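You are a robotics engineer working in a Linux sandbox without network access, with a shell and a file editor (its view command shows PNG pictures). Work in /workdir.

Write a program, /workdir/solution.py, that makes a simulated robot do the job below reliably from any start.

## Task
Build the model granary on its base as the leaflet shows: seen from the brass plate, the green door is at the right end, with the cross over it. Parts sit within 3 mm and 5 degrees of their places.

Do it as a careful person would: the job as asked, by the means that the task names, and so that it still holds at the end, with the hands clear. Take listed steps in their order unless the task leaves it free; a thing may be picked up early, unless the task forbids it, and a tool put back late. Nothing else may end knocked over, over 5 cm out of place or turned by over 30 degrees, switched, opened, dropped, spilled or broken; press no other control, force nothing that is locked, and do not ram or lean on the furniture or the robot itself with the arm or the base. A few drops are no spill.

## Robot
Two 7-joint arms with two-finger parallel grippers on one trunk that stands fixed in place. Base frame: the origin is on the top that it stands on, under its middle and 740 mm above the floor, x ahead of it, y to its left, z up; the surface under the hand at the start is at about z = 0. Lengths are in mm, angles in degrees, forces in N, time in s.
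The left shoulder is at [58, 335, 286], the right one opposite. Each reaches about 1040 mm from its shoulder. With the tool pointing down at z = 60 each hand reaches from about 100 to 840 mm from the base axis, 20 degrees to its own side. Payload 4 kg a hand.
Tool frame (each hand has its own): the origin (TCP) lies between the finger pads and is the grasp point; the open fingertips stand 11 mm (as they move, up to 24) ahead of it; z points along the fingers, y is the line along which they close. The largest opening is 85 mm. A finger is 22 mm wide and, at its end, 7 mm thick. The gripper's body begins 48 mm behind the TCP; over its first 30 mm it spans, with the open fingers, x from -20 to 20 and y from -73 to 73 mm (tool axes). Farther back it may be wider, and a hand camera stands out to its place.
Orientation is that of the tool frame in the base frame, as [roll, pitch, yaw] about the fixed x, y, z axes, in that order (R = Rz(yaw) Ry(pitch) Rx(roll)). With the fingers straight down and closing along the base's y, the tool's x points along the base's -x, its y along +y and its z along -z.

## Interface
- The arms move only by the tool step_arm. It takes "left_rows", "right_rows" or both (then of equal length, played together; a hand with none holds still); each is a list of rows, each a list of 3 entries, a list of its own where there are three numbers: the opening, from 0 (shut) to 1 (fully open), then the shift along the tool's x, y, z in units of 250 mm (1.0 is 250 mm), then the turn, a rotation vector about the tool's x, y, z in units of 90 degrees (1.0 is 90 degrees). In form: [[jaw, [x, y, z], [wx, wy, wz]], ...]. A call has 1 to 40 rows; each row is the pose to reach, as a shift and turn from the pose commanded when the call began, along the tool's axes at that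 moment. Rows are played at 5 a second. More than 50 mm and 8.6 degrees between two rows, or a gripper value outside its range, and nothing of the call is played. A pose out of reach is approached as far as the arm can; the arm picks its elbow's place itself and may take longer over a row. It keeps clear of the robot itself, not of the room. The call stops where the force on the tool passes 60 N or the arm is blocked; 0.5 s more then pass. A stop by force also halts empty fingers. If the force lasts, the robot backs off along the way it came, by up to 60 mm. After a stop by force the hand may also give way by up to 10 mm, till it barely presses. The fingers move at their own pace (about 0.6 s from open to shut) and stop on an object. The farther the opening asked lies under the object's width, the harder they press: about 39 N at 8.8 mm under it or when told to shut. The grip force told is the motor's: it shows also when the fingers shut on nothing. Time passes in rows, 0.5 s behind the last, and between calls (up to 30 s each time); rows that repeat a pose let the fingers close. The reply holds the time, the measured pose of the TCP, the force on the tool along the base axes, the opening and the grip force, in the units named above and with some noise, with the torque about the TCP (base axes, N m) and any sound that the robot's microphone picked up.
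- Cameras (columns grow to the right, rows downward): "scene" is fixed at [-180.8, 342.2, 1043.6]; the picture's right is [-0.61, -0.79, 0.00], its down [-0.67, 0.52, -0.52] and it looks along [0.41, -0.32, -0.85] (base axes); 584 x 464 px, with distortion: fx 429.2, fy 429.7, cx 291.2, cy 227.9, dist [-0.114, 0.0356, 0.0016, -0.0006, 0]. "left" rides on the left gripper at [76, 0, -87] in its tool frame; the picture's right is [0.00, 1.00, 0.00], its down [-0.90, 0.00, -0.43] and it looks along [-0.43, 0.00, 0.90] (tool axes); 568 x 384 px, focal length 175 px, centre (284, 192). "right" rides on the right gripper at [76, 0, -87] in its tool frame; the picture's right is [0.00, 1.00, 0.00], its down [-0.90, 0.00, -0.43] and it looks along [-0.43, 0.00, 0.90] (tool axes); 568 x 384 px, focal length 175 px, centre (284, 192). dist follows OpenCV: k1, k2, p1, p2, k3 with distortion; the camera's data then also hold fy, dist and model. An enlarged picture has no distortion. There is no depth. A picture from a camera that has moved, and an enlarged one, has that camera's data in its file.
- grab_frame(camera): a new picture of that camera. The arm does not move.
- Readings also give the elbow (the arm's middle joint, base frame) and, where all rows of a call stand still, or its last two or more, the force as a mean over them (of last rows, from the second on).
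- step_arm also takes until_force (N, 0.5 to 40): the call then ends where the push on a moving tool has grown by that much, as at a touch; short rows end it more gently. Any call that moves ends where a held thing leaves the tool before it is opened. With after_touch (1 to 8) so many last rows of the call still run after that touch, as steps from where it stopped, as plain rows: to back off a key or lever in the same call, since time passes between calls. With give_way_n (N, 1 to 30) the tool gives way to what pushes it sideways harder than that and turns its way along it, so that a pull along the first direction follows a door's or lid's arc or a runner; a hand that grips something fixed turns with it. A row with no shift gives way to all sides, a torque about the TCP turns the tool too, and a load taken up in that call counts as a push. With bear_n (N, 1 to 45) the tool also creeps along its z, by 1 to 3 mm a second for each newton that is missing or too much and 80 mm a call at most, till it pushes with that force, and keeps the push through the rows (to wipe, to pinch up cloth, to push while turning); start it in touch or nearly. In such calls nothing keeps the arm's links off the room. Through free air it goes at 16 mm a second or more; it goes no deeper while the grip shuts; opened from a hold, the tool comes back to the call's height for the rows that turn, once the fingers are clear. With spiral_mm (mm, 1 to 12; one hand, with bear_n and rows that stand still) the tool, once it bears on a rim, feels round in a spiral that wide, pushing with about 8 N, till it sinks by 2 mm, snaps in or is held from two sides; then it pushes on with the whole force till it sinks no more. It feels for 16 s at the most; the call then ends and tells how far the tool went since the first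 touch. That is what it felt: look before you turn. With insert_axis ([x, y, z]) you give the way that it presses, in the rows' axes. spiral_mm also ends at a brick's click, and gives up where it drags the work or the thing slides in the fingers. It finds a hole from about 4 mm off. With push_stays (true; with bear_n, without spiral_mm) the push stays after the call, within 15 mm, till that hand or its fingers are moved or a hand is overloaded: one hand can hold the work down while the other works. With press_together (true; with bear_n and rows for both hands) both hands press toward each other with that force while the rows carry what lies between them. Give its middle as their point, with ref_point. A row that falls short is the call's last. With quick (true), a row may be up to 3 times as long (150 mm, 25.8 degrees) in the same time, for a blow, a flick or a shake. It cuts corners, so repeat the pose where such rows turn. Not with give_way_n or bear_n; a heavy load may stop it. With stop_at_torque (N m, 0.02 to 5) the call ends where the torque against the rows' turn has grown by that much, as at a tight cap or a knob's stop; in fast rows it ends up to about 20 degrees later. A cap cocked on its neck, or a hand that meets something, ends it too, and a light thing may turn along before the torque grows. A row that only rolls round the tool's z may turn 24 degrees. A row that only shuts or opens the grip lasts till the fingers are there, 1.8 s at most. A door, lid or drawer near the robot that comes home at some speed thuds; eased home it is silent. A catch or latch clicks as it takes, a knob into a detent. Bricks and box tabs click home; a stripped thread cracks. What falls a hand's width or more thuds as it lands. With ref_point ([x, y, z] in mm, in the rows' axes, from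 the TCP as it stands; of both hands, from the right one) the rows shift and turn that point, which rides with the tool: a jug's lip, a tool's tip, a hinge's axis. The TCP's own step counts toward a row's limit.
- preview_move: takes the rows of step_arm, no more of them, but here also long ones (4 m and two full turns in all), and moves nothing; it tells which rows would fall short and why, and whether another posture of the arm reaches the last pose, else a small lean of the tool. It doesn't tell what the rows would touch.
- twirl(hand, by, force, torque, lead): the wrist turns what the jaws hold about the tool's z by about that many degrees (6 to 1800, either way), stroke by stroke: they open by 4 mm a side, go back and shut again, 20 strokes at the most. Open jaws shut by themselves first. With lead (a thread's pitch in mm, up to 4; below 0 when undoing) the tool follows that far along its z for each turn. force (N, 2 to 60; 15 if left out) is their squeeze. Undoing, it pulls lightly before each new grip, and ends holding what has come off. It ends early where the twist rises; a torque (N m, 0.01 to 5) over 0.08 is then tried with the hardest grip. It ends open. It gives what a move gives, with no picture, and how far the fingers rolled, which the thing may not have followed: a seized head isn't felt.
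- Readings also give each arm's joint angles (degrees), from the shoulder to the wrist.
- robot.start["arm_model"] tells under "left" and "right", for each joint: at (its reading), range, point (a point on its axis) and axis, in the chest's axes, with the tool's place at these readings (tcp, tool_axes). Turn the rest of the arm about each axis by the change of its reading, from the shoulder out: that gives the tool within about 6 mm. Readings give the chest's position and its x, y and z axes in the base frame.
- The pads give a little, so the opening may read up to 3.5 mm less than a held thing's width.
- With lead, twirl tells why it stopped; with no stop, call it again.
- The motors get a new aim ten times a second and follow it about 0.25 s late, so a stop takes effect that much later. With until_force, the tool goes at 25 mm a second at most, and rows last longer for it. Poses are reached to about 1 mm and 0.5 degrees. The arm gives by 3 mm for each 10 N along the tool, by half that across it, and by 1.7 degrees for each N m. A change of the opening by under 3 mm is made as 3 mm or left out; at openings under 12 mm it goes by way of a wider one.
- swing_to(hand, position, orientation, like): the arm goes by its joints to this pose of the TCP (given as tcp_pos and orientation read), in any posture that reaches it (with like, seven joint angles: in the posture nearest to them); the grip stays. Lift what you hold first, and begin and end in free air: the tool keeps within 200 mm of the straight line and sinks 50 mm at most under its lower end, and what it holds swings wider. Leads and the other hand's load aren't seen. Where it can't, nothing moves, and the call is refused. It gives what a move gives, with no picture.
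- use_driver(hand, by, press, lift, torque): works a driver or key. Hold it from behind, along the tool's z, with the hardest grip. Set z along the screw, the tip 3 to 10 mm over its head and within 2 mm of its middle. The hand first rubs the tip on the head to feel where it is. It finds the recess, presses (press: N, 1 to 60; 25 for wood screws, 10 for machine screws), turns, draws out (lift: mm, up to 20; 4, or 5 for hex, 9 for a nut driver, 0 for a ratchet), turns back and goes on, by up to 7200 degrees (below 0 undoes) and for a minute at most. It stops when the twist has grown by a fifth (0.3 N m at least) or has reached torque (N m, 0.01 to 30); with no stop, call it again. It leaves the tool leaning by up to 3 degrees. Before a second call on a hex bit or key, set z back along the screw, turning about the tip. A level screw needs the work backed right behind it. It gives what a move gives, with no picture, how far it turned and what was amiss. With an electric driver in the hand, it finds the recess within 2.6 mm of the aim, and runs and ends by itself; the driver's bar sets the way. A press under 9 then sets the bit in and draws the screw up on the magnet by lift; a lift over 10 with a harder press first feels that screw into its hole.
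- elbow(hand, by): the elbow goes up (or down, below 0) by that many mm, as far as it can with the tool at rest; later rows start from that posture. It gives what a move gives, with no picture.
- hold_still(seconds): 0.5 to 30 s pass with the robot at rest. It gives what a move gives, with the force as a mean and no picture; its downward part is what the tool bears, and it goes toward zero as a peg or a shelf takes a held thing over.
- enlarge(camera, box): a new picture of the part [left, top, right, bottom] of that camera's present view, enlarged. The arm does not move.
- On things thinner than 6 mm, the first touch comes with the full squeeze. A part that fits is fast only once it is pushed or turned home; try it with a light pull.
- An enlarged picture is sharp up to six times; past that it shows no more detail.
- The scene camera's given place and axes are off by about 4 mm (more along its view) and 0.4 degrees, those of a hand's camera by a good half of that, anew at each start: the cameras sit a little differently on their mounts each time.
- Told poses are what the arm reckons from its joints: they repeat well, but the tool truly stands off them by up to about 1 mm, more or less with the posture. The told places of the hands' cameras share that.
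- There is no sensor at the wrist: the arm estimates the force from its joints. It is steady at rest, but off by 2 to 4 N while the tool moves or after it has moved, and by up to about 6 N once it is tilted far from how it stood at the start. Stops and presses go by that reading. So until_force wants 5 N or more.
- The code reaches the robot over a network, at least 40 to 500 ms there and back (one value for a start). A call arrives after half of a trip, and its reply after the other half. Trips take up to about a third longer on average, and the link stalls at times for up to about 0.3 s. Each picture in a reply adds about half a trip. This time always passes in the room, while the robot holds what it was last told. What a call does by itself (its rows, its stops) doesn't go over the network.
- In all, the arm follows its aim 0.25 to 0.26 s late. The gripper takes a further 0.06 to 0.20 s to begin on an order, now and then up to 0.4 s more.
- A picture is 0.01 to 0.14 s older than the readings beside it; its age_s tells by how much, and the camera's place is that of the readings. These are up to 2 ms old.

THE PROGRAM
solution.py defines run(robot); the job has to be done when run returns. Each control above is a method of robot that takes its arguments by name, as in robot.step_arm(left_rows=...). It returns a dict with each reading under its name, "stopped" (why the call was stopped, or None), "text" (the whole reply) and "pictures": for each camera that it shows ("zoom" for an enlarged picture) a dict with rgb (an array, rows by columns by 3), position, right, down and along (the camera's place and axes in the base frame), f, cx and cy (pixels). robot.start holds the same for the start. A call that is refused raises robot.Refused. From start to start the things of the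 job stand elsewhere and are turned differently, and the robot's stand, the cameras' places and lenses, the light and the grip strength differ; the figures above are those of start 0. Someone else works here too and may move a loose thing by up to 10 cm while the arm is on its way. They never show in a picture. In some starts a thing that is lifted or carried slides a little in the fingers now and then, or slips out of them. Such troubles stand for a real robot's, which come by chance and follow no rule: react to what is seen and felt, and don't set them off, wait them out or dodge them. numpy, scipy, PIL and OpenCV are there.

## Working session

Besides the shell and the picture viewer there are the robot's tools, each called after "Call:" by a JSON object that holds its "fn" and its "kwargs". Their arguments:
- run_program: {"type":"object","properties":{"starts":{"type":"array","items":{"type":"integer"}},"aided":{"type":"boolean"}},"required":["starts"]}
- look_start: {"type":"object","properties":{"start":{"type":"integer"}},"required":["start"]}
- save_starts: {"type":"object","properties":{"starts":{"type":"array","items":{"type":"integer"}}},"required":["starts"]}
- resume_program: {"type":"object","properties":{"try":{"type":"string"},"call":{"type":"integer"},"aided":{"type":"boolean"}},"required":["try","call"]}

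Start 0 reads:
time: 0.0
left_tcp_pos: [422.3, 182.4, 293.7]
left_orientation: [-180.0, 0.0, 180.0]
left_ft_force: [0.0, 0.0, 0.0]
left_ft_torque: [0.0, 0.0, 0.0]
left_gripper_width: 85.1
left_finger_force: 0.0
left_joint angles: [-18.6, 20.7, -55.9, 93.5, 17.6, 75.2, 139.8]
left_elbow: [194.1, 384.1, 680.9]
right_tcp_pos: [430.0, -162.9, 257.0]
right_orientation: [-180.0, 0.0, -180.0]
right_ft_force: [0.0, 0.0, 0.0]
right_ft_torque: [0.0, 0.0, 0.0]
right_gripper_width: 85.1
right_finger_force: 0.1
right_joint angles: [-6.7, 21.3, -42.4, 96.0, 15.2, 68.6, 140.7]
right_elbow: [207.1, -353.9, 679.1]
chest position: [0.1, -0.1, 285.9]
chest axes: [[1.0, 0.0003, 0.0], [-0.0003, 1.0, 0.0], [0.0, 0.0, 1.0]]
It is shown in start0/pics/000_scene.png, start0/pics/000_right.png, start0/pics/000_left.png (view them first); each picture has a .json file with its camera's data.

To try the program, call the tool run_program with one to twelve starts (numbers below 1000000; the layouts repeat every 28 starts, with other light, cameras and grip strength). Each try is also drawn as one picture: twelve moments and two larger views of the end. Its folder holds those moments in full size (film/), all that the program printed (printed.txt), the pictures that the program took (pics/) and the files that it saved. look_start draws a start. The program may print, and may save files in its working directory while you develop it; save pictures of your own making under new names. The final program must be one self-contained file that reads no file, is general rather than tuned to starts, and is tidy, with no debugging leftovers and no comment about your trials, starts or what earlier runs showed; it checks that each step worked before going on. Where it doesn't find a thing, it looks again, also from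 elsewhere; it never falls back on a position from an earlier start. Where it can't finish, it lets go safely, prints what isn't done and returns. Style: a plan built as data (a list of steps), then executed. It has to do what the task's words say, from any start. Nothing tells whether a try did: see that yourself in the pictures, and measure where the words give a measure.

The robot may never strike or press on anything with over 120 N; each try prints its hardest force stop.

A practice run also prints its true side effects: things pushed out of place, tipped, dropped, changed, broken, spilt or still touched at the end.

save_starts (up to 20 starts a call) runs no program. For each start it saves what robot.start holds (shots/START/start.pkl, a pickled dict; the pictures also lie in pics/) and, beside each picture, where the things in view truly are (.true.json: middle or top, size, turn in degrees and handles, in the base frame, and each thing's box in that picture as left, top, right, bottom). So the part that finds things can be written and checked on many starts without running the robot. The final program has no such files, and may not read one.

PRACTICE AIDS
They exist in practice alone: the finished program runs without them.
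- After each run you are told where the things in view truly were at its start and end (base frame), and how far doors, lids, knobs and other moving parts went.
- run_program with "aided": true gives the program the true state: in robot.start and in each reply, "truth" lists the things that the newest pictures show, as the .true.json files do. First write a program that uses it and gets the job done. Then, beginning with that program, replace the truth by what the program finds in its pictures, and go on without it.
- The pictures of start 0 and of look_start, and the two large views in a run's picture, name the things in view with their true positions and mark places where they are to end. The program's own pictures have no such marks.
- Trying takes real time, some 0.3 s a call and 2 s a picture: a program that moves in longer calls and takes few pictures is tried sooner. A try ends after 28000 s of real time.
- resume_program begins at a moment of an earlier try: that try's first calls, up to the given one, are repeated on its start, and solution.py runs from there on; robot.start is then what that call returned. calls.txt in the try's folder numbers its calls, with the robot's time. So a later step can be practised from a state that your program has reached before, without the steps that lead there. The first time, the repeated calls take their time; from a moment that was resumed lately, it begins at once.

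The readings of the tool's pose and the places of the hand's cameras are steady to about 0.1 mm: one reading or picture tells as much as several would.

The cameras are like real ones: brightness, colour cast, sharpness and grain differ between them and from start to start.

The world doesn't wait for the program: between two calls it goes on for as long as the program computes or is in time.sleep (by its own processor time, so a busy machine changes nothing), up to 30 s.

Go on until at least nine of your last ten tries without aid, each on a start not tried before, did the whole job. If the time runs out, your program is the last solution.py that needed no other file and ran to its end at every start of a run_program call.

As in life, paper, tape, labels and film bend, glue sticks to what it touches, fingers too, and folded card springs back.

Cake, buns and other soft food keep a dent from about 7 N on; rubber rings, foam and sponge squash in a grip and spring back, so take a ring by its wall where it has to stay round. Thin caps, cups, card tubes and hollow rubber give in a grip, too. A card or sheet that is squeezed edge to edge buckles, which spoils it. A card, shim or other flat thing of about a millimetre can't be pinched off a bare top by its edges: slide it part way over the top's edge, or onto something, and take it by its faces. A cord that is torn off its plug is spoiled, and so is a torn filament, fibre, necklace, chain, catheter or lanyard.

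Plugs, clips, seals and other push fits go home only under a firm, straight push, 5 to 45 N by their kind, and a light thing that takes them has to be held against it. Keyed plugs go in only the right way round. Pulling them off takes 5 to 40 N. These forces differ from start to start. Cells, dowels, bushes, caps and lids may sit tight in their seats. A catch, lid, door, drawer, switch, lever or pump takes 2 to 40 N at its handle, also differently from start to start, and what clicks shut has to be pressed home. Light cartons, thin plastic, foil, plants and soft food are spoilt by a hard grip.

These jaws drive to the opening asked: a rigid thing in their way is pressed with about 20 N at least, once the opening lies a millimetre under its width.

```bash
cd /workdir; ls -laR . | head -50; cat start0/pics/*.json; nproc; python3 -V; python3 -c "import cv2, scipy, numpy; print(cv2.__version__, scipy.__version__, numpy.__version__)"
```

```text
.:
total 16
drwxr-xr-x  4 agent agent 4096 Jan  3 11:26 .
drwxr-xr-x 22 root  root  4096 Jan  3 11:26 ..
drwxr-xr-x  2 agent agent 4096 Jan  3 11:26 pics
drwxr-xr-x  3 agent agent 4096 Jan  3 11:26 start0

./pics:
total 8
drwxr-xr-x 2 agent agent 4096 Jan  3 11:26 .
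drwxr-xr-x 4 agent agent 4096 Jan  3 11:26 ..

./start0:
total 12
drwxr-xr-x 3 agent agent 4096 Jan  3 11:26 .
drwxr-xr-x 4 agent agent 4096 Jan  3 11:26 ..
drwxr-xr-x 2 agent agent 4096 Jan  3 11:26 pics

./start0/pics:
total 1128
drwxr-xr-x 2 agent agent   4096 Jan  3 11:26 .
drwxr-xr-x 3 agent agent   4096 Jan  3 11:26 ..
-rw-r--r-- 1 agent agent    193 Jan  1  1970 000_left.json
-rw-r--r-- 1 agent agent 377343 Jan  1  1970 000_left.png
-rw-r--r-- 1 agent agent    193 Jan  1  1970 000_right.json
-rw-r--r-- 1 agent agent 343391 Jan  1  1970 000_right.png
-rw-r--r-- 1 agent agent    276 Jan  1  1970 000_scene.json
-rw-r--r-- 1 agent agent 408803 Jan  1  1970 000_scene.png
{"position": [347.4, 181.8, 380.5], "right": [-0.0007, 1.0, -0.0003], "down": [0.9017, 0.0008, 0.4323], "along": [0.4323, 0.0001, -0.9017], "f": 175.3, "cx": 284.0, "cy": 192.0, "age_s": 0.049}{"position": [354.5, -162.6, 344.4], "right": [-0.0006, 1.0, 0.0005], "down": [0.9019, 0.0003, 0.4319], "along": [0.4319, 0.0007, -0.9019], "f": 175.3, "cx": 284.0, "cy": 192.0, "age_s": 0.044}{"position": [-180.8, 342.2, 1043.6], "right": [-0.6123, -0.7906, 0.0], "down": [-0.6746, 0.5224, -0.5215], "along": [0.4124, -0.3193, -0.8532], "f": 429.2, "cx": 291.2, "cy": 227.9, "fy": 429.7, "dist": [-0.114, 0.0356, 0.0016, -0.0006, 0], "model": "radial", "age_s": 0.052}2
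Python 3.13.15
4.12.0 1.16.1 2.3.5
```

View /workdir/start0/pics/000_scene.png

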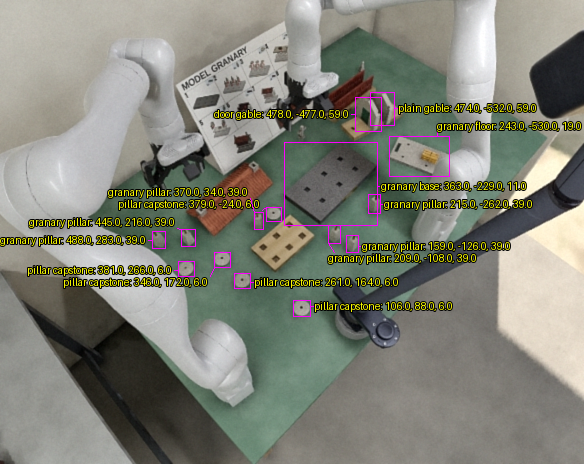

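View /workdir/start0/pics/000_right.png

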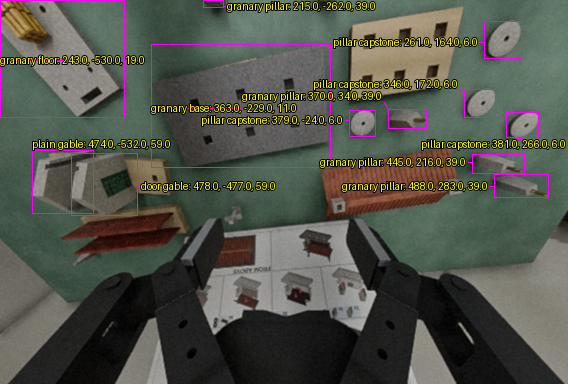

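View /workdir/start0/pics/000_left.png

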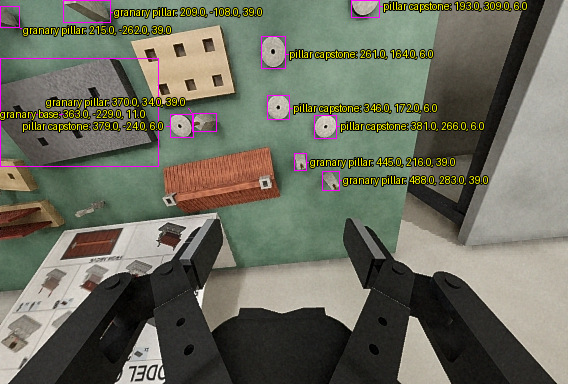

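Call:
{"fn": "save_starts", "kwargs": {"starts": [0,1,2,3,4,5,6,7,8,9,10,11,12,13]}}

```text
shots/0: start.pkl, pics/000_scene.true.json, pics/000_right.true.json, pics/000_left.true.json
shots/1: start.pkl, pics/000_scene.true.json, pics/000_right.true.json, pics/000_left.true.json
shots/2: start.pkl, pics/000_scene.true.json, pics/000_right.true.json, pics/000_left.true.json
shots/3: start.pkl, pics/000_scene.true.json, pics/000_right.true.json, pics/000_left.true.json
shots/4: start.pkl, pics/000_scene.true.json, pics/000_right.true.json, pics/000_left.true.json
shots/5: start.pkl, pics/000_scene.true.json, pics/000_right.true.json, pics/000_left.true.json
shots/6: start.pkl, pics/000_scene.true.json, pics/000_right.true.json, pics/000_left.true.json
shots/7: start.pkl, pics/000_scene.true.json, pics/000_right.true.json, pics/000_left.true.json
shots/8: start.pkl, pics/000_scene.true.json, pics/000_right.true.json, pics/000_left.true.json
shots/9: start.pkl, pics/000_scene.true.json, pics/000_right.true.json, pics/000_left.true.json
shots/10: start.pkl, pics/000_scene.true.json, pics/000_right.true.json, pics/000_left.true.json
shots/11: start.pkl, pics/000_scene.true.json, pics/000_right.true.json, pics/000_left.true.json
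shots/12: start.pkl, pics/000_scene.true.json, pics/000_right.true.json, pics/000_left.true.json
shots/13: start.pkl, pics/000_scene.true.json, pics/000_right.true.json, pics/000_left.true.json
```

Call:
{"fn": "look_start", "kwargs": {"start": 1}}

```text
time: 0.0
left_tcp_pos: [421.7, 182.2, 310.0]
left_orientation: [180.0, -0.2, -179.9]
left_ft_force: [0.0, 0.0, 0.0]
left_ft_torque: [0.0, 0.0, 0.0]
left_gripper_width: 85.2
left_finger_force: 0.1
left_joint angles: [-6.7, 15.4, -37.4, 91.4, 9.5, 76.5, 148.0]
left_elbow: [167.1, 348.7, 692.0]
right_tcp_pos: [437.5, -141.6, 314.4]
right_orientation: [180.0, 0.0, -180.0]
right_ft_force: [0.0, 0.0, 0.0]
right_ft_torque: [0.0, 0.0, 0.0]
right_gripper_width: 85.2
right_finger_force: 0.1
right_joint angles: [-1.3, 20.1, -39.3, 85.4, 12.8, 79.0, 141.3]
right_elbow: [201.0, -340.1, 682.0]
chest position: [0.0, -0.1, 285.8]
chest axes: [[1.0, 0.0004, 0.0], [-0.0004, 1.0, 0.0], [0.0, 0.0, 1.0]]
pictures: runs/002_start1/pics/000_scene.png, runs/002_start1/pics/000_right.png, runs/002_start1/pics/000_left.png
```

```bash
cd /workdir; ls shots/0 shots/0/pics; for c in scene right left; do python3 - <<E
import json
d=json.load(open('shots/0/pics/000_$c.true.json'))
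print(type(d))
for x in (d if isinstance(d,list) else d.items()): print(x)
E
done
python3 - <<E
import pickle
s=pickle.load(open('shots/0/start.pkl','rb'))
for k,v in s.items():
    if k!='pictures': print(k, repr(v))
for k,v in s['pictures'].items():
    print(k,{a:(b if a!='rgb' else b.shape) for a,b in v.items()})
E
```

```text
shots/0:
pics
start.pkl

shots/0/pics:
000_left.json
000_left.png
000_left.true.json
000_right.json
000_right.png
000_right.true.json
000_scene.json
000_scene.png
000_scene.true.json
<class 'dict'>
('time_s', 0.0)
('things', [{'name': 'granary base', 'centre': [363.0, -229.0, 11.0], 'size': [270.0, 141.0, 22.0], 'yaw': -79.0, 'tilt': 0, 'foot_top_z': [0.0, 22.0], 'box': [284, 142, 377, 225]}, {'name': 'granary pillar', 'centre': [488.0, 283.0, 39.0], 'size': [22.0, 22.0, 77.0], 'yaw': 127.0, 'tilt': 0, 'foot_top_z': [0.0, 77.0], 'box': [152, 231, 165, 248]}, {'name': 'pillar capstone', 'centre': [379.0, -24.0, 6.0], 'size': [42.0, 40.0, 11.0], 'yaw': -75.0, 'tilt': 0, 'foot_top_z': [0.0, 11.0], 'box': [266, 207, 281, 221]}, {'name': 'granary pillar', 'centre': [445.0, 216.0, 39.0], 'size': [22.0, 22.0, 77.0], 'yaw': 11.0, 'tilt': 0, 'foot_top_z': [0.0, 77.0], 'box': [181, 229, 195, 246]}, {'name': 'pillar capstone', 'centre': [106.0, 88.0, 6.0], 'size': [42.0, 40.0, 11.0], 'yaw': -123.0, 'tilt': 0, 'foot_top_z': [0.0, 11.0], 'box': [293, 300, 310, 316]}, {'name': 'granary pillar', 'centre': [159.0, -126.0, 39.0], 'size': [22.0, 22.0, 77.0], 'yaw': 101.0, 'tilt': 0, 'foot_top_z': [0.0, 77.0], 'box': [346, 235, 358, 252]}, {'name': 'pillar capstone', 'centre': [261.0, 164.0, 6.0], 'size': [42.0, 40.0, 11.0], 'yaw': -109.0, 'tilt': 0, 'foot_top_z': [0.0, 11.0], 'box': [234, 273, 250, 288]}, {'name': 'granary pillar', 'centre': [209.0, -108.0, 39.0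], 'size': [22.0, 22.0, 77.0], 'yaw': 5.0, 'tilt': 0, 'foot_top_z': [0.0, 77.0], 'box': [328, 225, 340, 243]}, {'name': 'pillar capstone', 'centre': [381.0, 266.0, 6.0], 'size': [42.0, 40.0, 11.0], 'yaw': 114.0, 'tilt': 0, 'foot_top_z': [0.0, 11.0], 'box': [178, 261, 194, 276]}, {'name': 'granary pillar', 'centre': [370.0, 34.0, 39.0], 'size': [22.0, 22.0, 77.0], 'yaw': 52.0, 'tilt': 0, 'foot_top_z': [0.0, 77.0], 'box': [254, 212, 263, 229]}, {'name': 'pillar capstone', 'centre': [346.0, 172.0, 6.0], 'size': [42.0, 40.0, 11.0], 'yaw': 77.0, 'tilt': 0, 'foot_top_z': [0.0, 11.0], 'box': [214, 252, 230, 267]}, {'name': 'granary pillar', 'centre': [215.0, -262.0, 39.0], 'size': [22.0, 22.0, 77.0], 'yaw': 179.0, 'tilt': 0, 'foot_top_z': [0.0, 77.0], 'box': [368, 194, 380, 213]}, {'name': 'pillar capstone', 'centre': [193.0, 309.0, 6.0], 'size': [42.0, 40.0, 11.0], 'yaw': 24.0, 'tilt': 0, 'foot_top_z': [0.0, 11.0]}, {'name': 'granary floor', 'centre': [243.0, -530.0, 19.0], 'size': [232.0, 100.0, 37.0], 'yaw': 25.0, 'tilt': 0, 'foot_top_z': [0.0, 37.0], 'box': [389, 136, 449, 176]}, {'name': 'door gable', 'centre': [478.0, -477.0, 59.0], 'size': [16.0, 94.0, 104.0], 'yaw': 86.0, 'tilt': 0, 'foot_top_z': [7.0, 111.0], 'box': [355, 97, 381, 131]}, {'name': 'plain gable', 'centre': [474.0, -532.0, 59.0], 'size': [16.0, 94.0, 104.0], 'yaw': -94.0, 'tilt': 0, 'foot_top_z': [7.0, 111.0], 'box': [370, 92, 394, 125]}])
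<class 'dict'>
('time_s', 0.0)
('things', [{'name': 'granary base', 'centre': [363.0, -229.0, 11.0], 'size': [270.0, 141.0, 22.0], 'yaw': -79.0, 'tilt': 0, 'foot_top_z': [0.0, 22.0], 'box': [151, 44, 330, 167]}, {'name': 'granary pillar', 'centre': [488.0, 283.0, 39.0], 'size': [22.0, 22.0, 77.0], 'yaw': 127.0, 'tilt': 0, 'foot_top_z': [0.0, 77.0], 'box': [494, 174, 548, 197]}, {'name': 'pillar capstone', 'centre': [379.0, -24.0, 6.0], 'size': [42.0, 40.0, 11.0], 'yaw': -75.0, 'tilt': 0, 'foot_top_z': [0.0, 11.0], 'box': [349, 110, 375, 136]}, {'name': 'granary pillar', 'centre': [445.0, 216.0, 39.0], 'size': [22.0, 22.0, 77.0], 'yaw': 11.0, 'tilt': 0, 'foot_top_z': [0.0, 77.0], 'box': [472, 154, 524, 173]}, {'name': 'pillar capstone', 'centre': [106.0, 88.0, 6.0], 'size': [42.0, 40.0, 11.0], 'yaw': -123.0, 'tilt': 0, 'foot_top_z': [0.0, 11.0]}, {'name': 'granary pillar', 'centre': [159.0, -126.0, 39.0], 'size': [22.0, 22.0, 77.0], 'yaw': 101.0, 'tilt': 0, 'foot_top_z': [0.0, 77.0]}, {'name': 'pillar capstone', 'centre': [261.0, 164.0, 6.0], 'size': [42.0, 40.0, 11.0], 'yaw': -109.0, 'tilt': 0, 'foot_top_z': [0.0, 11.0], 'box': [484, 21, 521, 58]}, {'name': 'granary pillar', 'centre': [209.0, -108.0, 39.0], 'size': [22.0, 22.0, 77.0], 'yaw': 5.0, 'tilt': 0, 'foot_top_z': [0.0, 77.0]}, {'name': 'pillar capstone', 'centre': [381.0, 266.0, 6.0], 'size': [42.0, 40.0, 11.0], 'yaw': 114.0, 'tilt': 0, 'foot_top_z': [0.0, 11.0], 'box': [506, 112, 538, 137]}, {'name': 'granary pillar', 'centre': [370.0, 34.0, 39.0], 'size': [22.0, 22.0, 77.0], 'yaw': 52.0, 'tilt': 0, 'foot_top_z': [0.0, 77.0], 'box': [388, 109, 426, 128]}, {'name': 'pillar capstone', 'centre': [346.0, 172.0, 6.0], 'size': [42.0, 40.0, 11.0], 'yaw': 77.0, 'tilt': 0, 'foot_top_z': [0.0, 11.0], 'box': [464, 89, 495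, 117]}, {'name': 'granary pillar', 'centre': [215.0, -262.0, 39.0], 'size': [22.0, 22.0, 77.0], 'yaw': 179.0, 'tilt': 0, 'foot_top_z': [0.0, 77.0], 'box': [203, 0, 223, 7]}, {'name': 'pillar capstone', 'centre': [193.0, 309.0, 6.0], 'size': [42.0, 40.0, 11.0], 'yaw': 24.0, 'tilt': 0, 'foot_top_z': [0.0, 11.0]}, {'name': 'granary floor', 'centre': [243.0, -530.0, 19.0], 'size': [232.0, 100.0, 37.0], 'yaw': 25.0, 'tilt': 0, 'foot_top_z': [0.0, 37.0], 'box': [0, 0, 124, 117]}, {'name': 'door gable', 'centre': [478.0, -477.0, 59.0], 'size': [16.0, 94.0, 104.0], 'yaw': 86.0, 'tilt': 0, 'foot_top_z': [7.0, 111.0], 'box': [71, 153, 137, 215]}, {'name': 'plain gable', 'centre': [474.0, -532.0, 59.0], 'size': [16.0, 94.0, 104.0], 'yaw': -94.0, 'tilt': 0, 'foot_top_z': [7.0, 111.0], 'box': [32, 150, 93, 213]}])
<class 'dict'>
('time_s', 0.0)
('things', [{'name': 'granary base', 'centre': [363.0, -229.0, 11.0], 'size': [270.0, 141.0, 22.0], 'yaw': -79.0, 'tilt': 0, 'foot_top_z': [0.0, 22.0], 'box': [0, 58, 158, 166]}, {'name': 'granary pillar', 'centre': [488.0, 283.0, 39.0], 'size': [22.0, 22.0, 77.0], 'yaw': 127.0, 'tilt': 0, 'foot_top_z': [0.0, 77.0], 'box': [322, 171, 339, 190]}, {'name': 'pillar capstone', 'centre': [379.0, -24.0, 6.0], 'size': [42.0, 40.0, 11.0], 'yaw': -75.0, 'tilt': 0, 'foot_top_z': [0.0, 11.0], 'box': [170, 114, 193, 137]}, {'name': 'granary pillar', 'centre': [445.0, 216.0, 39.0], 'size': [22.0, 22.0, 77.0], 'yaw': 11.0, 'tilt': 0, 'foot_top_z': [0.0, 77.0], 'box': [294, 153, 306, 170]}, {'name': 'pillar capstone', 'centre': [106.0, 88.0, 6.0], 'size': [42.0, 40.0, 11.0], 'yaw': -123.0, 'tilt': 0, 'foot_top_z': [0.0, 11.0]}, {'name': 'granary pillar', 'centre': [159.0, -126.0, 39.0], 'size': [22.0, 22.0, 77.0], 'yaw': 101.0, 'tilt': 0, 'foot_top_z': [0.0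, 77.0]}, {'name': 'pillar capstone', 'centre': [261.0, 164.0, 6.0], 'size': [42.0, 40.0, 11.0], 'yaw': -109.0, 'tilt': 0, 'foot_top_z': [0.0, 11.0], 'box': [261, 36, 285, 68]}, {'name': 'granary pillar', 'centre': [209.0, -108.0, 39.0], 'size': [22.0, 22.0, 77.0], 'yaw': 5.0, 'tilt': 0, 'foot_top_z': [0.0, 77.0], 'box': [63, 0, 110, 22]}, {'name': 'pillar capstone', 'centre': [381.0, 266.0, 6.0], 'size': [42.0, 40.0, 11.0], 'yaw': 114.0, 'tilt': 0, 'foot_top_z': [0.0, 11.0], 'box': [314, 115, 336, 138]}, {'name': 'granary pillar', 'centre': [370.0, 34.0, 39.0], 'size': [22.0, 22.0, 77.0], 'yaw': 52.0, 'tilt': 0, 'foot_top_z': [0.0, 77.0], 'box': [192, 113, 216, 131]}, {'name': 'pillar capstone', 'centre': [346.0, 172.0, 6.0], 'size': [42.0, 40.0, 11.0], 'yaw': 77.0, 'tilt': 0, 'foot_top_z': [0.0, 11.0], 'box': [267, 95, 289, 119]}, {'name': 'granary pillar', 'centre': [215.0, -262.0, 39.0], 'size': [22.0, 22.0, 77.0], 'yaw': 179.0, 'tilt': 0, 'foot_top_z': [0.0, 77.0], 'box': [0, 6, 19, 27]}, {'name': 'pillar capstone', 'centre': [193.0, 309.0, 6.0], 'size': [42.0, 40.0, 11.0], 'yaw': 24.0, 'tilt': 0, 'foot_top_z': [0.0, 11.0], 'box': [351, 0, 379, 17]}, {'name': 'granary floor', 'centre': [243.0, -530.0, 19.0], 'size': [232.0, 100.0, 37.0], 'yaw': 25.0, 'tilt': 0, 'foot_top_z': [0.0, 37.0]}, {'name': 'door gable', 'centre': [478.0, -477.0, 59.0], 'size': [16.0, 94.0, 104.0], 'yaw': 86.0, 'tilt': 0, 'foot_top_z': [7.0, 111.0]}, {'name': 'plain gable', 'centre': [474.0, -532.0, 59.0], 'size': [16.0, 94.0, 104.0], 'yaw': -94.0, 'tilt': 0, 'foot_top_z': [7.0, 111.0]}])
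stopped None
text 'time: 0.0\nleft_tcp_pos: [422.3, 182.4, 293.7]\nleft_orientation: [-180.0, 0.0, 180.0]\nleft_ft_force: [0.0, 0.0, 0.0]\nleft_ft_torque: [0.0, 0.0, 0.0]\nleft_gripper_width: 85.1\nleft_finger_force: 0.0\nleft_joint angles: [-18.6, 20.7, -55.9, 93.5, 17.6, 75.2, 139.8]\nleft_elbow: [194.1, 384.1, 680.9]\nright_tcp_pos: [430.0, -162.9, 257.0]\nright_orientation: [-180.0, 0.0, -180.0]\nright_ft_force: [0.0, 0.0, 0.0]\nright_ft_torque: [0.0, 0.0, 0.0]\nright_gripper_width: 85.1\nright_finger_force: 0.1\nright_joint angles: [-6.7, 21.3, -42.4, 96.0, 15.2, 68.6, 140.7]\nright_elbow: [207.1, -353.9, 679.1]\nchest position: [0.1, -0.1, 285.9]\nchest axes: [[1.0, 0.0003, 0.0], [-0.0003, 1.0, 0.0], [0.0, 0.0, 1.0]]'
time 0.0
left_tcp_pos [422.3, 182.4, 293.7]
left_orientation [-180.0, 0.0, 180.0]
left_ft_force [0.0, 0.0, 0.0]
left_ft_torque [0.0, 0.0, 0.0]
left_gripper_width 85.1
left_finger_force 0.0
left_joint angles [-18.6, 20.7, -55.9, 93.5, 17.6, 75.2, 139.8]
left_elbow [194.1, 384.1, 680.9]
right_tcp_pos [430.0, -162.9, 257.0]
right_orientation [-180.0, 0.0, -180.0]
right_ft_force [0.0, 0.0, 0.0]
right_ft_torque [0.0, 0.0, 0.0]
right_gripper_width 85.1
right_finger_force 0.1
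right_joint angles [-6.7, 21.3, -42.4, 96.0, 15.2, 68.6, 140.7]
right_elbow [207.1, -353.9, 679.1]
chest position [0.1, -0.1, 285.9]
chest axes [[1.0, 0.0003, 0.0], [-0.0003, 1.0, 0.0], [0.0, 0.0, 1.0]]
arm_model {'left': {'at': [-18.59, 20.69, -55.92, 93.46, 17.61, 75.23, 139.82], 'range': [[-175.0, 175.0], [-126.0, 126.0], [-175.0, 175.0], [2.0, 145.0], [-175.0, 175.0], [-117.0, 117.0], [-175.0, 175.0]], 'point': [[60.0, 330.0, -128.3], [58.3, 335.1, 0.0], [126.7, 364.8, 196.8], [193.6, 383.6, 395.5], [344.2, 248.6, 344.4], [422.4, 182.4, 317.5], [422.4, 182.2, 150.1]], 'axis': [[0.0, 0.0, -1.0], [-0.3188, 0.9478, 0.0], [0.3349, 0.1127, 0.9355], [0.5558, 0.7781, -0.2927], [0.7393, -0.6236, -0.254], [0.6448, 0.7644, 0.0], [0.0007, -0.0006, -1.0]], 'slides': [False, False, False, False, False, False, False], 'tcp': [422.5, 182.1, 8.0], 'tool_axes': [[-1.0, -0.0005, -0.0007], [-0.0005, 1.0, -0.0006], [0.0007, -0.0006, -1.0]]}, 'right': {'at': [-6.69, 21.3, -42.38, 95.99, 15.22, 68.62, 140.69], 'range': [[-175.0, 175.0], [-126.0, 126.0], [-175.0, 175.0], [2.0, 145.0], [-175.0, 175.0], [-117.0, 117.0], [-175.0, 175.0]], 'point': [[60.0, -330.0, -128.3], [59.4, -335.3, 0.0], [134.5, -350.6, 196.0], [207.0, -354.3, 393.6], [353.7, -226.1, 319.3], [429.9, -163.5, 280.7], [429.8, -163.2, 113.3]], 'axis': [[0.0, 0.0, 1.0], [0.1165, 0.9932, 0.0], [-0.3607, 0.0423, -0.9317], [-0.5376, 0.8069, 0.2448], [-0.7203, -0.5904, 0.3641], [-0.6338, 0.7735, 0.0003], [-0.0001, -0.0005, 1.0]], 'slides': [False, False, False, False, False, False, False], 'tcp': [429.8, -163.2, -28.8], 'tool_axes': [[-1.0, -0.0004, -0.0001], [-0.0004, 1.0, 0.0005], [0.0001, 0.0005, -1.0]]}}
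scene {'position': array([-180.8,  342.2, 1043.6]), 'right': array([-0.6123, -0.7906,  0.    ]), 'down': array([-0.6746,  0.5224, -0.5215]), 'along': array([ 0.4124, -0.3193, -0.8532]), 'f': 429.2, 'cx': 291.2, 'cy': 227.9, 'fy': 429.7, 'dist': array([-0.114 ,  0.0356,  0.0016, -0.0006,  0.    ]), 'model': 'radial', 'age_s': 0.052, 'rgb': (464, 584, 3)}
right {'position': array([ 354.5, -162.6,  344.4]), 'right': array([-6.e-04,  1.e+00,  5.e-04]), 'down': array([9.019e-01, 3.000e-04, 4.319e-01]), 'along': array([ 4.319e-01,  7.000e-04, -9.019e-01]), 'f': 175.3, 'cx': 284.0, 'cy': 192.0, 'age_s': 0.044, 'rgb': (384, 568, 3)}
left {'position': array([347.4, 181.8, 380.5]), 'right': array([-7.e-04,  1.e+00, -3.e-04]), 'down': array([9.017e-01, 8.000e-04, 4.323e-01]), 'along': array([ 4.323e-01,  1.000e-04, -9.017e-01]), 'f': 175.3, 'cx': 284.0, 'cy': 192.0, 'age_s': 0.049, 'rgb': (384, 568, 3)}
```

View /workdir/runs/002_start1/pics/000_scene.png

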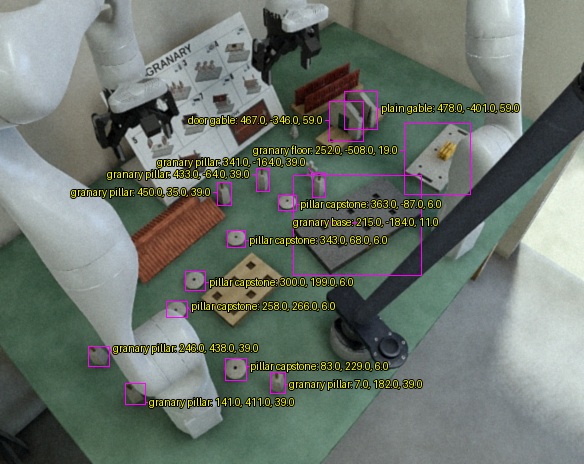

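Call:
{"fn": "save_starts", "kwargs": {"starts": [14,15,16,17,18,19,20,21,22,23,24,25,26,27]}}

```text
shots/14: start.pkl, pics/000_scene.true.json, pics/000_right.true.json, pics/000_left.true.json
shots/15: start.pkl, pics/000_scene.true.json, pics/000_right.true.json, pics/000_left.true.json
shots/16: start.pkl, pics/000_scene.true.json, pics/000_right.true.json, pics/000_left.true.json
shots/17: start.pkl, pics/000_scene.true.json, pics/000_right.true.json, pics/000_left.true.json
shots/18: start.pkl, pics/000_scene.true.json, pics/000_right.true.json, pics/000_left.true.json
shots/19: start.pkl, pics/000_scene.true.json, pics/000_right.true.json, pics/000_left.true.json
shots/20: start.pkl, pics/000_scene.true.json, pics/000_right.true.json, pics/000_left.true.json
shots/21: start.pkl, pics/000_scene.true.json, pics/000_right.true.json, pics/000_left.true.json
shots/22: start.pkl, pics/000_scene.true.json, pics/000_right.true.json, pics/000_left.true.json
shots/23: start.pkl, pics/000_scene.true.json, pics/000_right.true.json, pics/000_left.true.json
shots/24: start.pkl, pics/000_scene.true.json, pics/000_right.true.json, pics/000_left.true.json
shots/25: start.pkl, pics/000_scene.true.json, pics/000_right.true.json, pics/000_left.true.json
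shots/26: start.pkl, pics/000_scene.true.json, pics/000_right.true.json, pics/000_left.true.json
shots/27: start.pkl, pics/000_scene.true.json, pics/000_right.true.json, pics/000_left.true.json
```

```bash
cd /workdir; cat > solution.py <<'E'
import numpy as np
def run(robot):
    print(robot.start.get('truth'))
    r=robot.enlarge(camera='scene', box=[170,20,320,180])
    print(r['text']); print({k:(v if k!='rgb' else v.shape) for k,v in r['pictures']['zoom'].items()})
    r=robot.enlarge(camera='scene', box=[320,60,460,180])
    r=robot.enlarge(camera='scene', box=[180,120,380,280])
    r=robot.grab_frame(camera='left')
    print(r['text']); print(r.keys()); print(r.get('truth'))
    print([m for m in dir(robot) if not m.startswith('_')])
E
```

```text
(no output)
```

Call:
{"fn": "run_program", "kwargs": {"starts": [0], "aided": true}}

```text
start 0: the program ran to its end; ended at 0 s after 4 calls; force stops 0; side effects: none; picture: runs/004_start0/film.png
truly, at the start (base frame, mm): granary base middle [363.0, -229.0, 11.0], turned -79.0 degrees; granary pillar middle [488.0, 283.0, 39.0], turned 127.0 degrees; pillar capstone middle [379.0, -24.0, 6.0], turned -75.0 degrees; granary pillar middle [445.0, 216.0, 39.0], turned 11.0 degrees; pillar capstone middle [106.0, 88.0, 6.0], turned -123.0 degrees; granary pillar middle [159.0, -126.0, 39.0], turned 101.0 degrees; pillar capstone middle [261.0, 164.0, 6.0], turned -109.0 degrees; granary pillar middle [209.0, -108.0, 39.0], turned 5.0 degrees; pillar capstone middle [381.0, 266.0, 6.0], turned 114.0 degrees; granary pillar middle [370.0, 34.0, 39.0], turned 52.0 degrees; pillar capstone middle [346.0, 172.0, 6.0], turned 77.0 degrees; granary pillar middle [215.0, -262.0, 39.0],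 turned 179.0 degrees; pillar capstone middle [193.0, 309.0, 6.0], turned 24.0 degrees; granary floor middle [243.0, -530.0, 19.0], turned 25.0 degrees; door gable middle [478.0, -477.0, 59.0], turned 86.0 degrees; plain gable middle [474.0, -532.0, 59.0], turned -94.0 degrees
truly, at the end (base frame, mm): granary base middle [363.0, -229.0, 11.0], turned -79.0 degrees; granary pillar middle [488.0, 283.0, 39.0], turned 127.0 degrees; pillar capstone middle [379.0, -24.0, 6.0], turned -75.0 degrees; granary pillar middle [445.0, 216.0, 39.0], turned 11.0 degrees; pillar capstone middle [106.0, 88.0, 6.0], turned -123.0 degrees; granary pillar middle [159.0, -126.0, 39.0], turned 101.0 degrees; pillar capstone middle [261.0, 164.0, 6.0], turned -109.0 degrees; granary pillar middle [209.0, -108.0, 39.0], turned 5.0 degrees; pillar capstone middle [381.0, 266.0, 6.0], turned 114.0 degrees; granary pillar middle [370.0, 34.0, 39.0], turned 52.0 degrees; pillar capstone middle [346.0, 172.0, 6.0], turned 77.0 degrees; granary pillar middle [215.0, -262.0, 39.0], turned 179.0 degrees; pillar capstone middle [193.0, 309.0, 6.0], turned 24.0 degrees; granary floor middle [243.0, -530.0, 19.0], turned 25.0 degrees; door gable middle [478.0, -477.0, 59.0], turned 86.0 degrees; plain gable middle [474.0, -532.0, 59.0], turned -94.0 degrees
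    ]), 'down': array([-0.6746,  0.5224, -0.5215]), 'along': array([ 0.4124, -0.3193, -0.8532]), 'f': 1182.9, 'cx': 424.0, 'cy': 594.1, 'age_s': 0.036, 'rgb': (462, 584, 3)}
taken
dict_keys(['stopped', 'text', 'taken', 'truth', 'pictures'])
[{'name': 'granary base', 'centre': [363.0, -229.0, 11.0], 'size': [270.0, 141.0, 22.0], 'yaw': -79.0, 'tilt': 0, 'foot_top_z': [0.0, 22.0]}, {'name': 'granary pillar', 'centre': [488.0, 283.0, 39.0], 'size': [22.0, 22.0, 77.0], 'yaw': 127.0, 'tilt': 0, 'foot_top_z': [0.0, 77.0]}, {'name': 'pillar capstone', 'centre': [379.0, -24.0, 6.0], 'size': [42.0, 40.0, 11.0], 'yaw': -75.0, 'tilt': 0, 'foot_top_z': [0.0, 11.0]}, {'name': 'granary pillar', 'centre': [445.0, 216.0, 39.0], 'size': [22.0, 22.0, 77.0], 'yaw': 11.0, 'tilt': 0, 'foot_top_z': [0.0, 77.0]}, {'name': 'pillar capstone', 'centre': [106.0, 88.0, 6.0], 'size': [42.0, 40.0, 11.0], 'yaw': -123.0, 'tilt': 0, 'foot_top_z': [0.0, 11.0]}, {'name': 'granary pillar', 'centre': [159.0, -126.0, 39.0], 'size': [22.0, 22.0, 77.0], 'yaw': 101.0, 'tilt': 0, 'foot_top_z': [0.0, 77.0]}, {'name': 'pillar capstone', 'centre': [261.0, 164.0, 6.0], 'size': [42.0, 40.0, 11.0], 'yaw': -109.0, 'tilt': 0, 'foot_top_z': [0.0, 11.0]}, {'name': 'granary pillar', 'centre': [209.0, -108.0, 39.0], 'size': [22.0, 22.0, 77.0], 'yaw': 5.0, 'tilt': 0, 'foot_top_z': [0.0, 77.0]}, {'name': 'pillar capstone', 'centre': [381.0, 266.0, 6.0], 'size': [42.0, 40.0, 11.0], 'yaw': 114.0, 'tilt': 0, 'foot_top_z': [0.0, 11.0]}, {'name': 'granary pillar', 'centre': [370.0, 34.0, 39.0], 'size': [22.0, 22.0, 77.0], 'yaw': 52.0, 'tilt': 0, 'foot_top_z': [0.0, 77.0]}, {'name': 'pillar capstone', 'centre': [346.0, 172.0, 6.0], 'size': [42.0, 40.0, 11.0], 'yaw': 77.0, 'tilt': 0, 'foot_top_z': [0.0, 11.0]}, {'name': 'granary pillar',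 'centre': [215.0, -262.0, 39.0], 'size': [22.0, 22.0, 77.0], 'yaw': 179.0, 'tilt': 0, 'foot_top_z': [0.0, 77.0]}, {'name': 'pillar capstone', 'centre': [193.0, 309.0, 6.0], 'size': [42.0, 40.0, 11.0], 'yaw': 24.0, 'tilt': 0, 'foot_top_z': [0.0, 11.0]}, {'name': 'granary floor', 'centre': [243.0, -530.0, 19.0], 'size': [232.0, 100.0, 37.0], 'yaw': 25.0, 'tilt': 0, 'foot_top_z': [0.0, 37.0]}, {'name': 'door gable', 'centre': [478.0, -477.0, 59.0], 'size': [16.0, 94.0, 104.0], 'yaw': 86.0, 'tilt': 0, 'foot_top_z': [7.0, 111.0]}, {'name': 'plain gable', 'centre': [474.0, -532.0, 59.0], 'size': [16.0, 94.0, 104.0], 'yaw': -94.0, 'tilt': 0, 'foot_top_z': [7.0, 111.0]}]
['Refused', 'start']
```

```bash
cd /workdir; ls -R runs/004_start0; cat runs/004_start0/calls.txt; cat runs/004_start0/pics/*.json; head -c 600 runs/004_start0/printed.txt
```

```text
runs/004_start0:
calls.txt
film
film.png
pics
printed.txt
solution.py

runs/004_start0/film:
00_0s.png
01_0s.png
02_0s.png
03_0s.png
04_0s.png
05_0s.png
06_0s.png
07_0s.png
08_0s.png
09_0s.png
10_0s.png
11_0s.png

runs/004_start0/pics:
000_left.json
000_left.png
000_right.json
000_right.png
000_scene.json
000_scene.png
001_zoom.json
001_zoom.png
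002_zoom.json
002_zoom.png
003_zoom.json
003_zoom.png
004_left.json
004_left.png
1 0.1 s enlarge
2 0.1 s enlarge
3 0.2 s enlarge
4 0.3 s grab_frame
{"position": [347.4, 181.8, 380.5], "right": [-0.0007, 1.0, -0.0003], "down": [0.9017, 0.0008, 0.4323], "along": [0.4323, 0.0001, -0.9017], "f": 175.3, "cx": 284.0, "cy": 192.0, "age_s": 0.049}{"position": [354.5, -162.6, 344.4], "right": [-0.0006, 1.0, 0.0005], "down": [0.9019, 0.0003, 0.4319], "along": [0.4319, 0.0007, -0.9019], "f": 175.3, "cx": 284.0, "cy": 192.0, "age_s": 0.044}{"position": [-180.8, 342.2, 1043.6], "right": [-0.6123, -0.7906, 0.0], "down": [-0.6746, 0.5224, -0.5215], "along": [0.4124, -0.3193, -0.8532], "f": 429.2, "cx": 291.2, "cy": 227.9, "fy": 429.7, "dist": [-0.114, 0.0356, 0.0016, -0.0006, 0], "model": "radial", "age_s": 0.052}{"position": [-180.8, 342.2, 1043.6], "right": [-0.6123, -0.7906, 0.0], "down": [-0.6746, 0.5224, -0.5215], "along": [0.4124, -0.3193, -0.8532], "f": 1182.9, "cx": 424.0, "cy": 594.1, "age_s": 0.036}{"position": [-180.8, 342.2, 1043.6], "right": [-0.6123, -0.7906, 0.0], "down": [-0.6746, 0.5224, -0.5215], "along": [0.4124, -0.3193, -0.8532], "f": 1571.4, "cx": -81.4, "cy": 637.4, "age_s": 0.026}{"position": [-180.8, 342.2, 1043.6], "right": [-0.6123, -0.7906, 0.0], "down": [-0.6746, 0.5224, -0.5215], "along": [0.4124, -0.3193, -0.8532], "f": 1224.4, "cx": 324.6, "cy": 312.4, "age_s": 0.05}{"position": [347.5, 181.8, 380.4], "right": [-0.0008, 1.0, -0.0001], "down": [0.9016, 0.0008, 0.4324], "along": [0.4325, 0.0003, -0.9016], "f": 175.3, "cx": 284.0, "cy": 192.0, "age_s": 0.037}[{'name': 'granary base', 'centre': [363.0, -229.0, 11.0], 'size': [270.0, 141.0, 22.0], 'yaw': -79.0, 'tilt': 0, 'foot_top_z': [0.0, 22.0]}, {'name': 'granary pillar', 'centre': [488.0, 283.0, 39.0], 'size':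 [22.0, 22.0, 77.0], 'yaw': 127.0, 'tilt': 0, 'foot_top_z': [0.0, 77.0]}, {'name': 'pillar capstone', 'centre': [379.0, -24.0, 6.0], 'size': [42.0, 40.0, 11.0], 'yaw': -75.0, 'tilt': 0, 'foot_top_z': [0.0, 11.0]}, {'name': 'granary pillar', 'centre': [445.0, 216.0, 39.0], 'size': [22.0, 22.0, 77.0], 'yaw': 11.0, 'tilt': 0, 'foot_top_z': [0.0, 77.0]}, {'name': 'pillar capstone', 'centre': [
```

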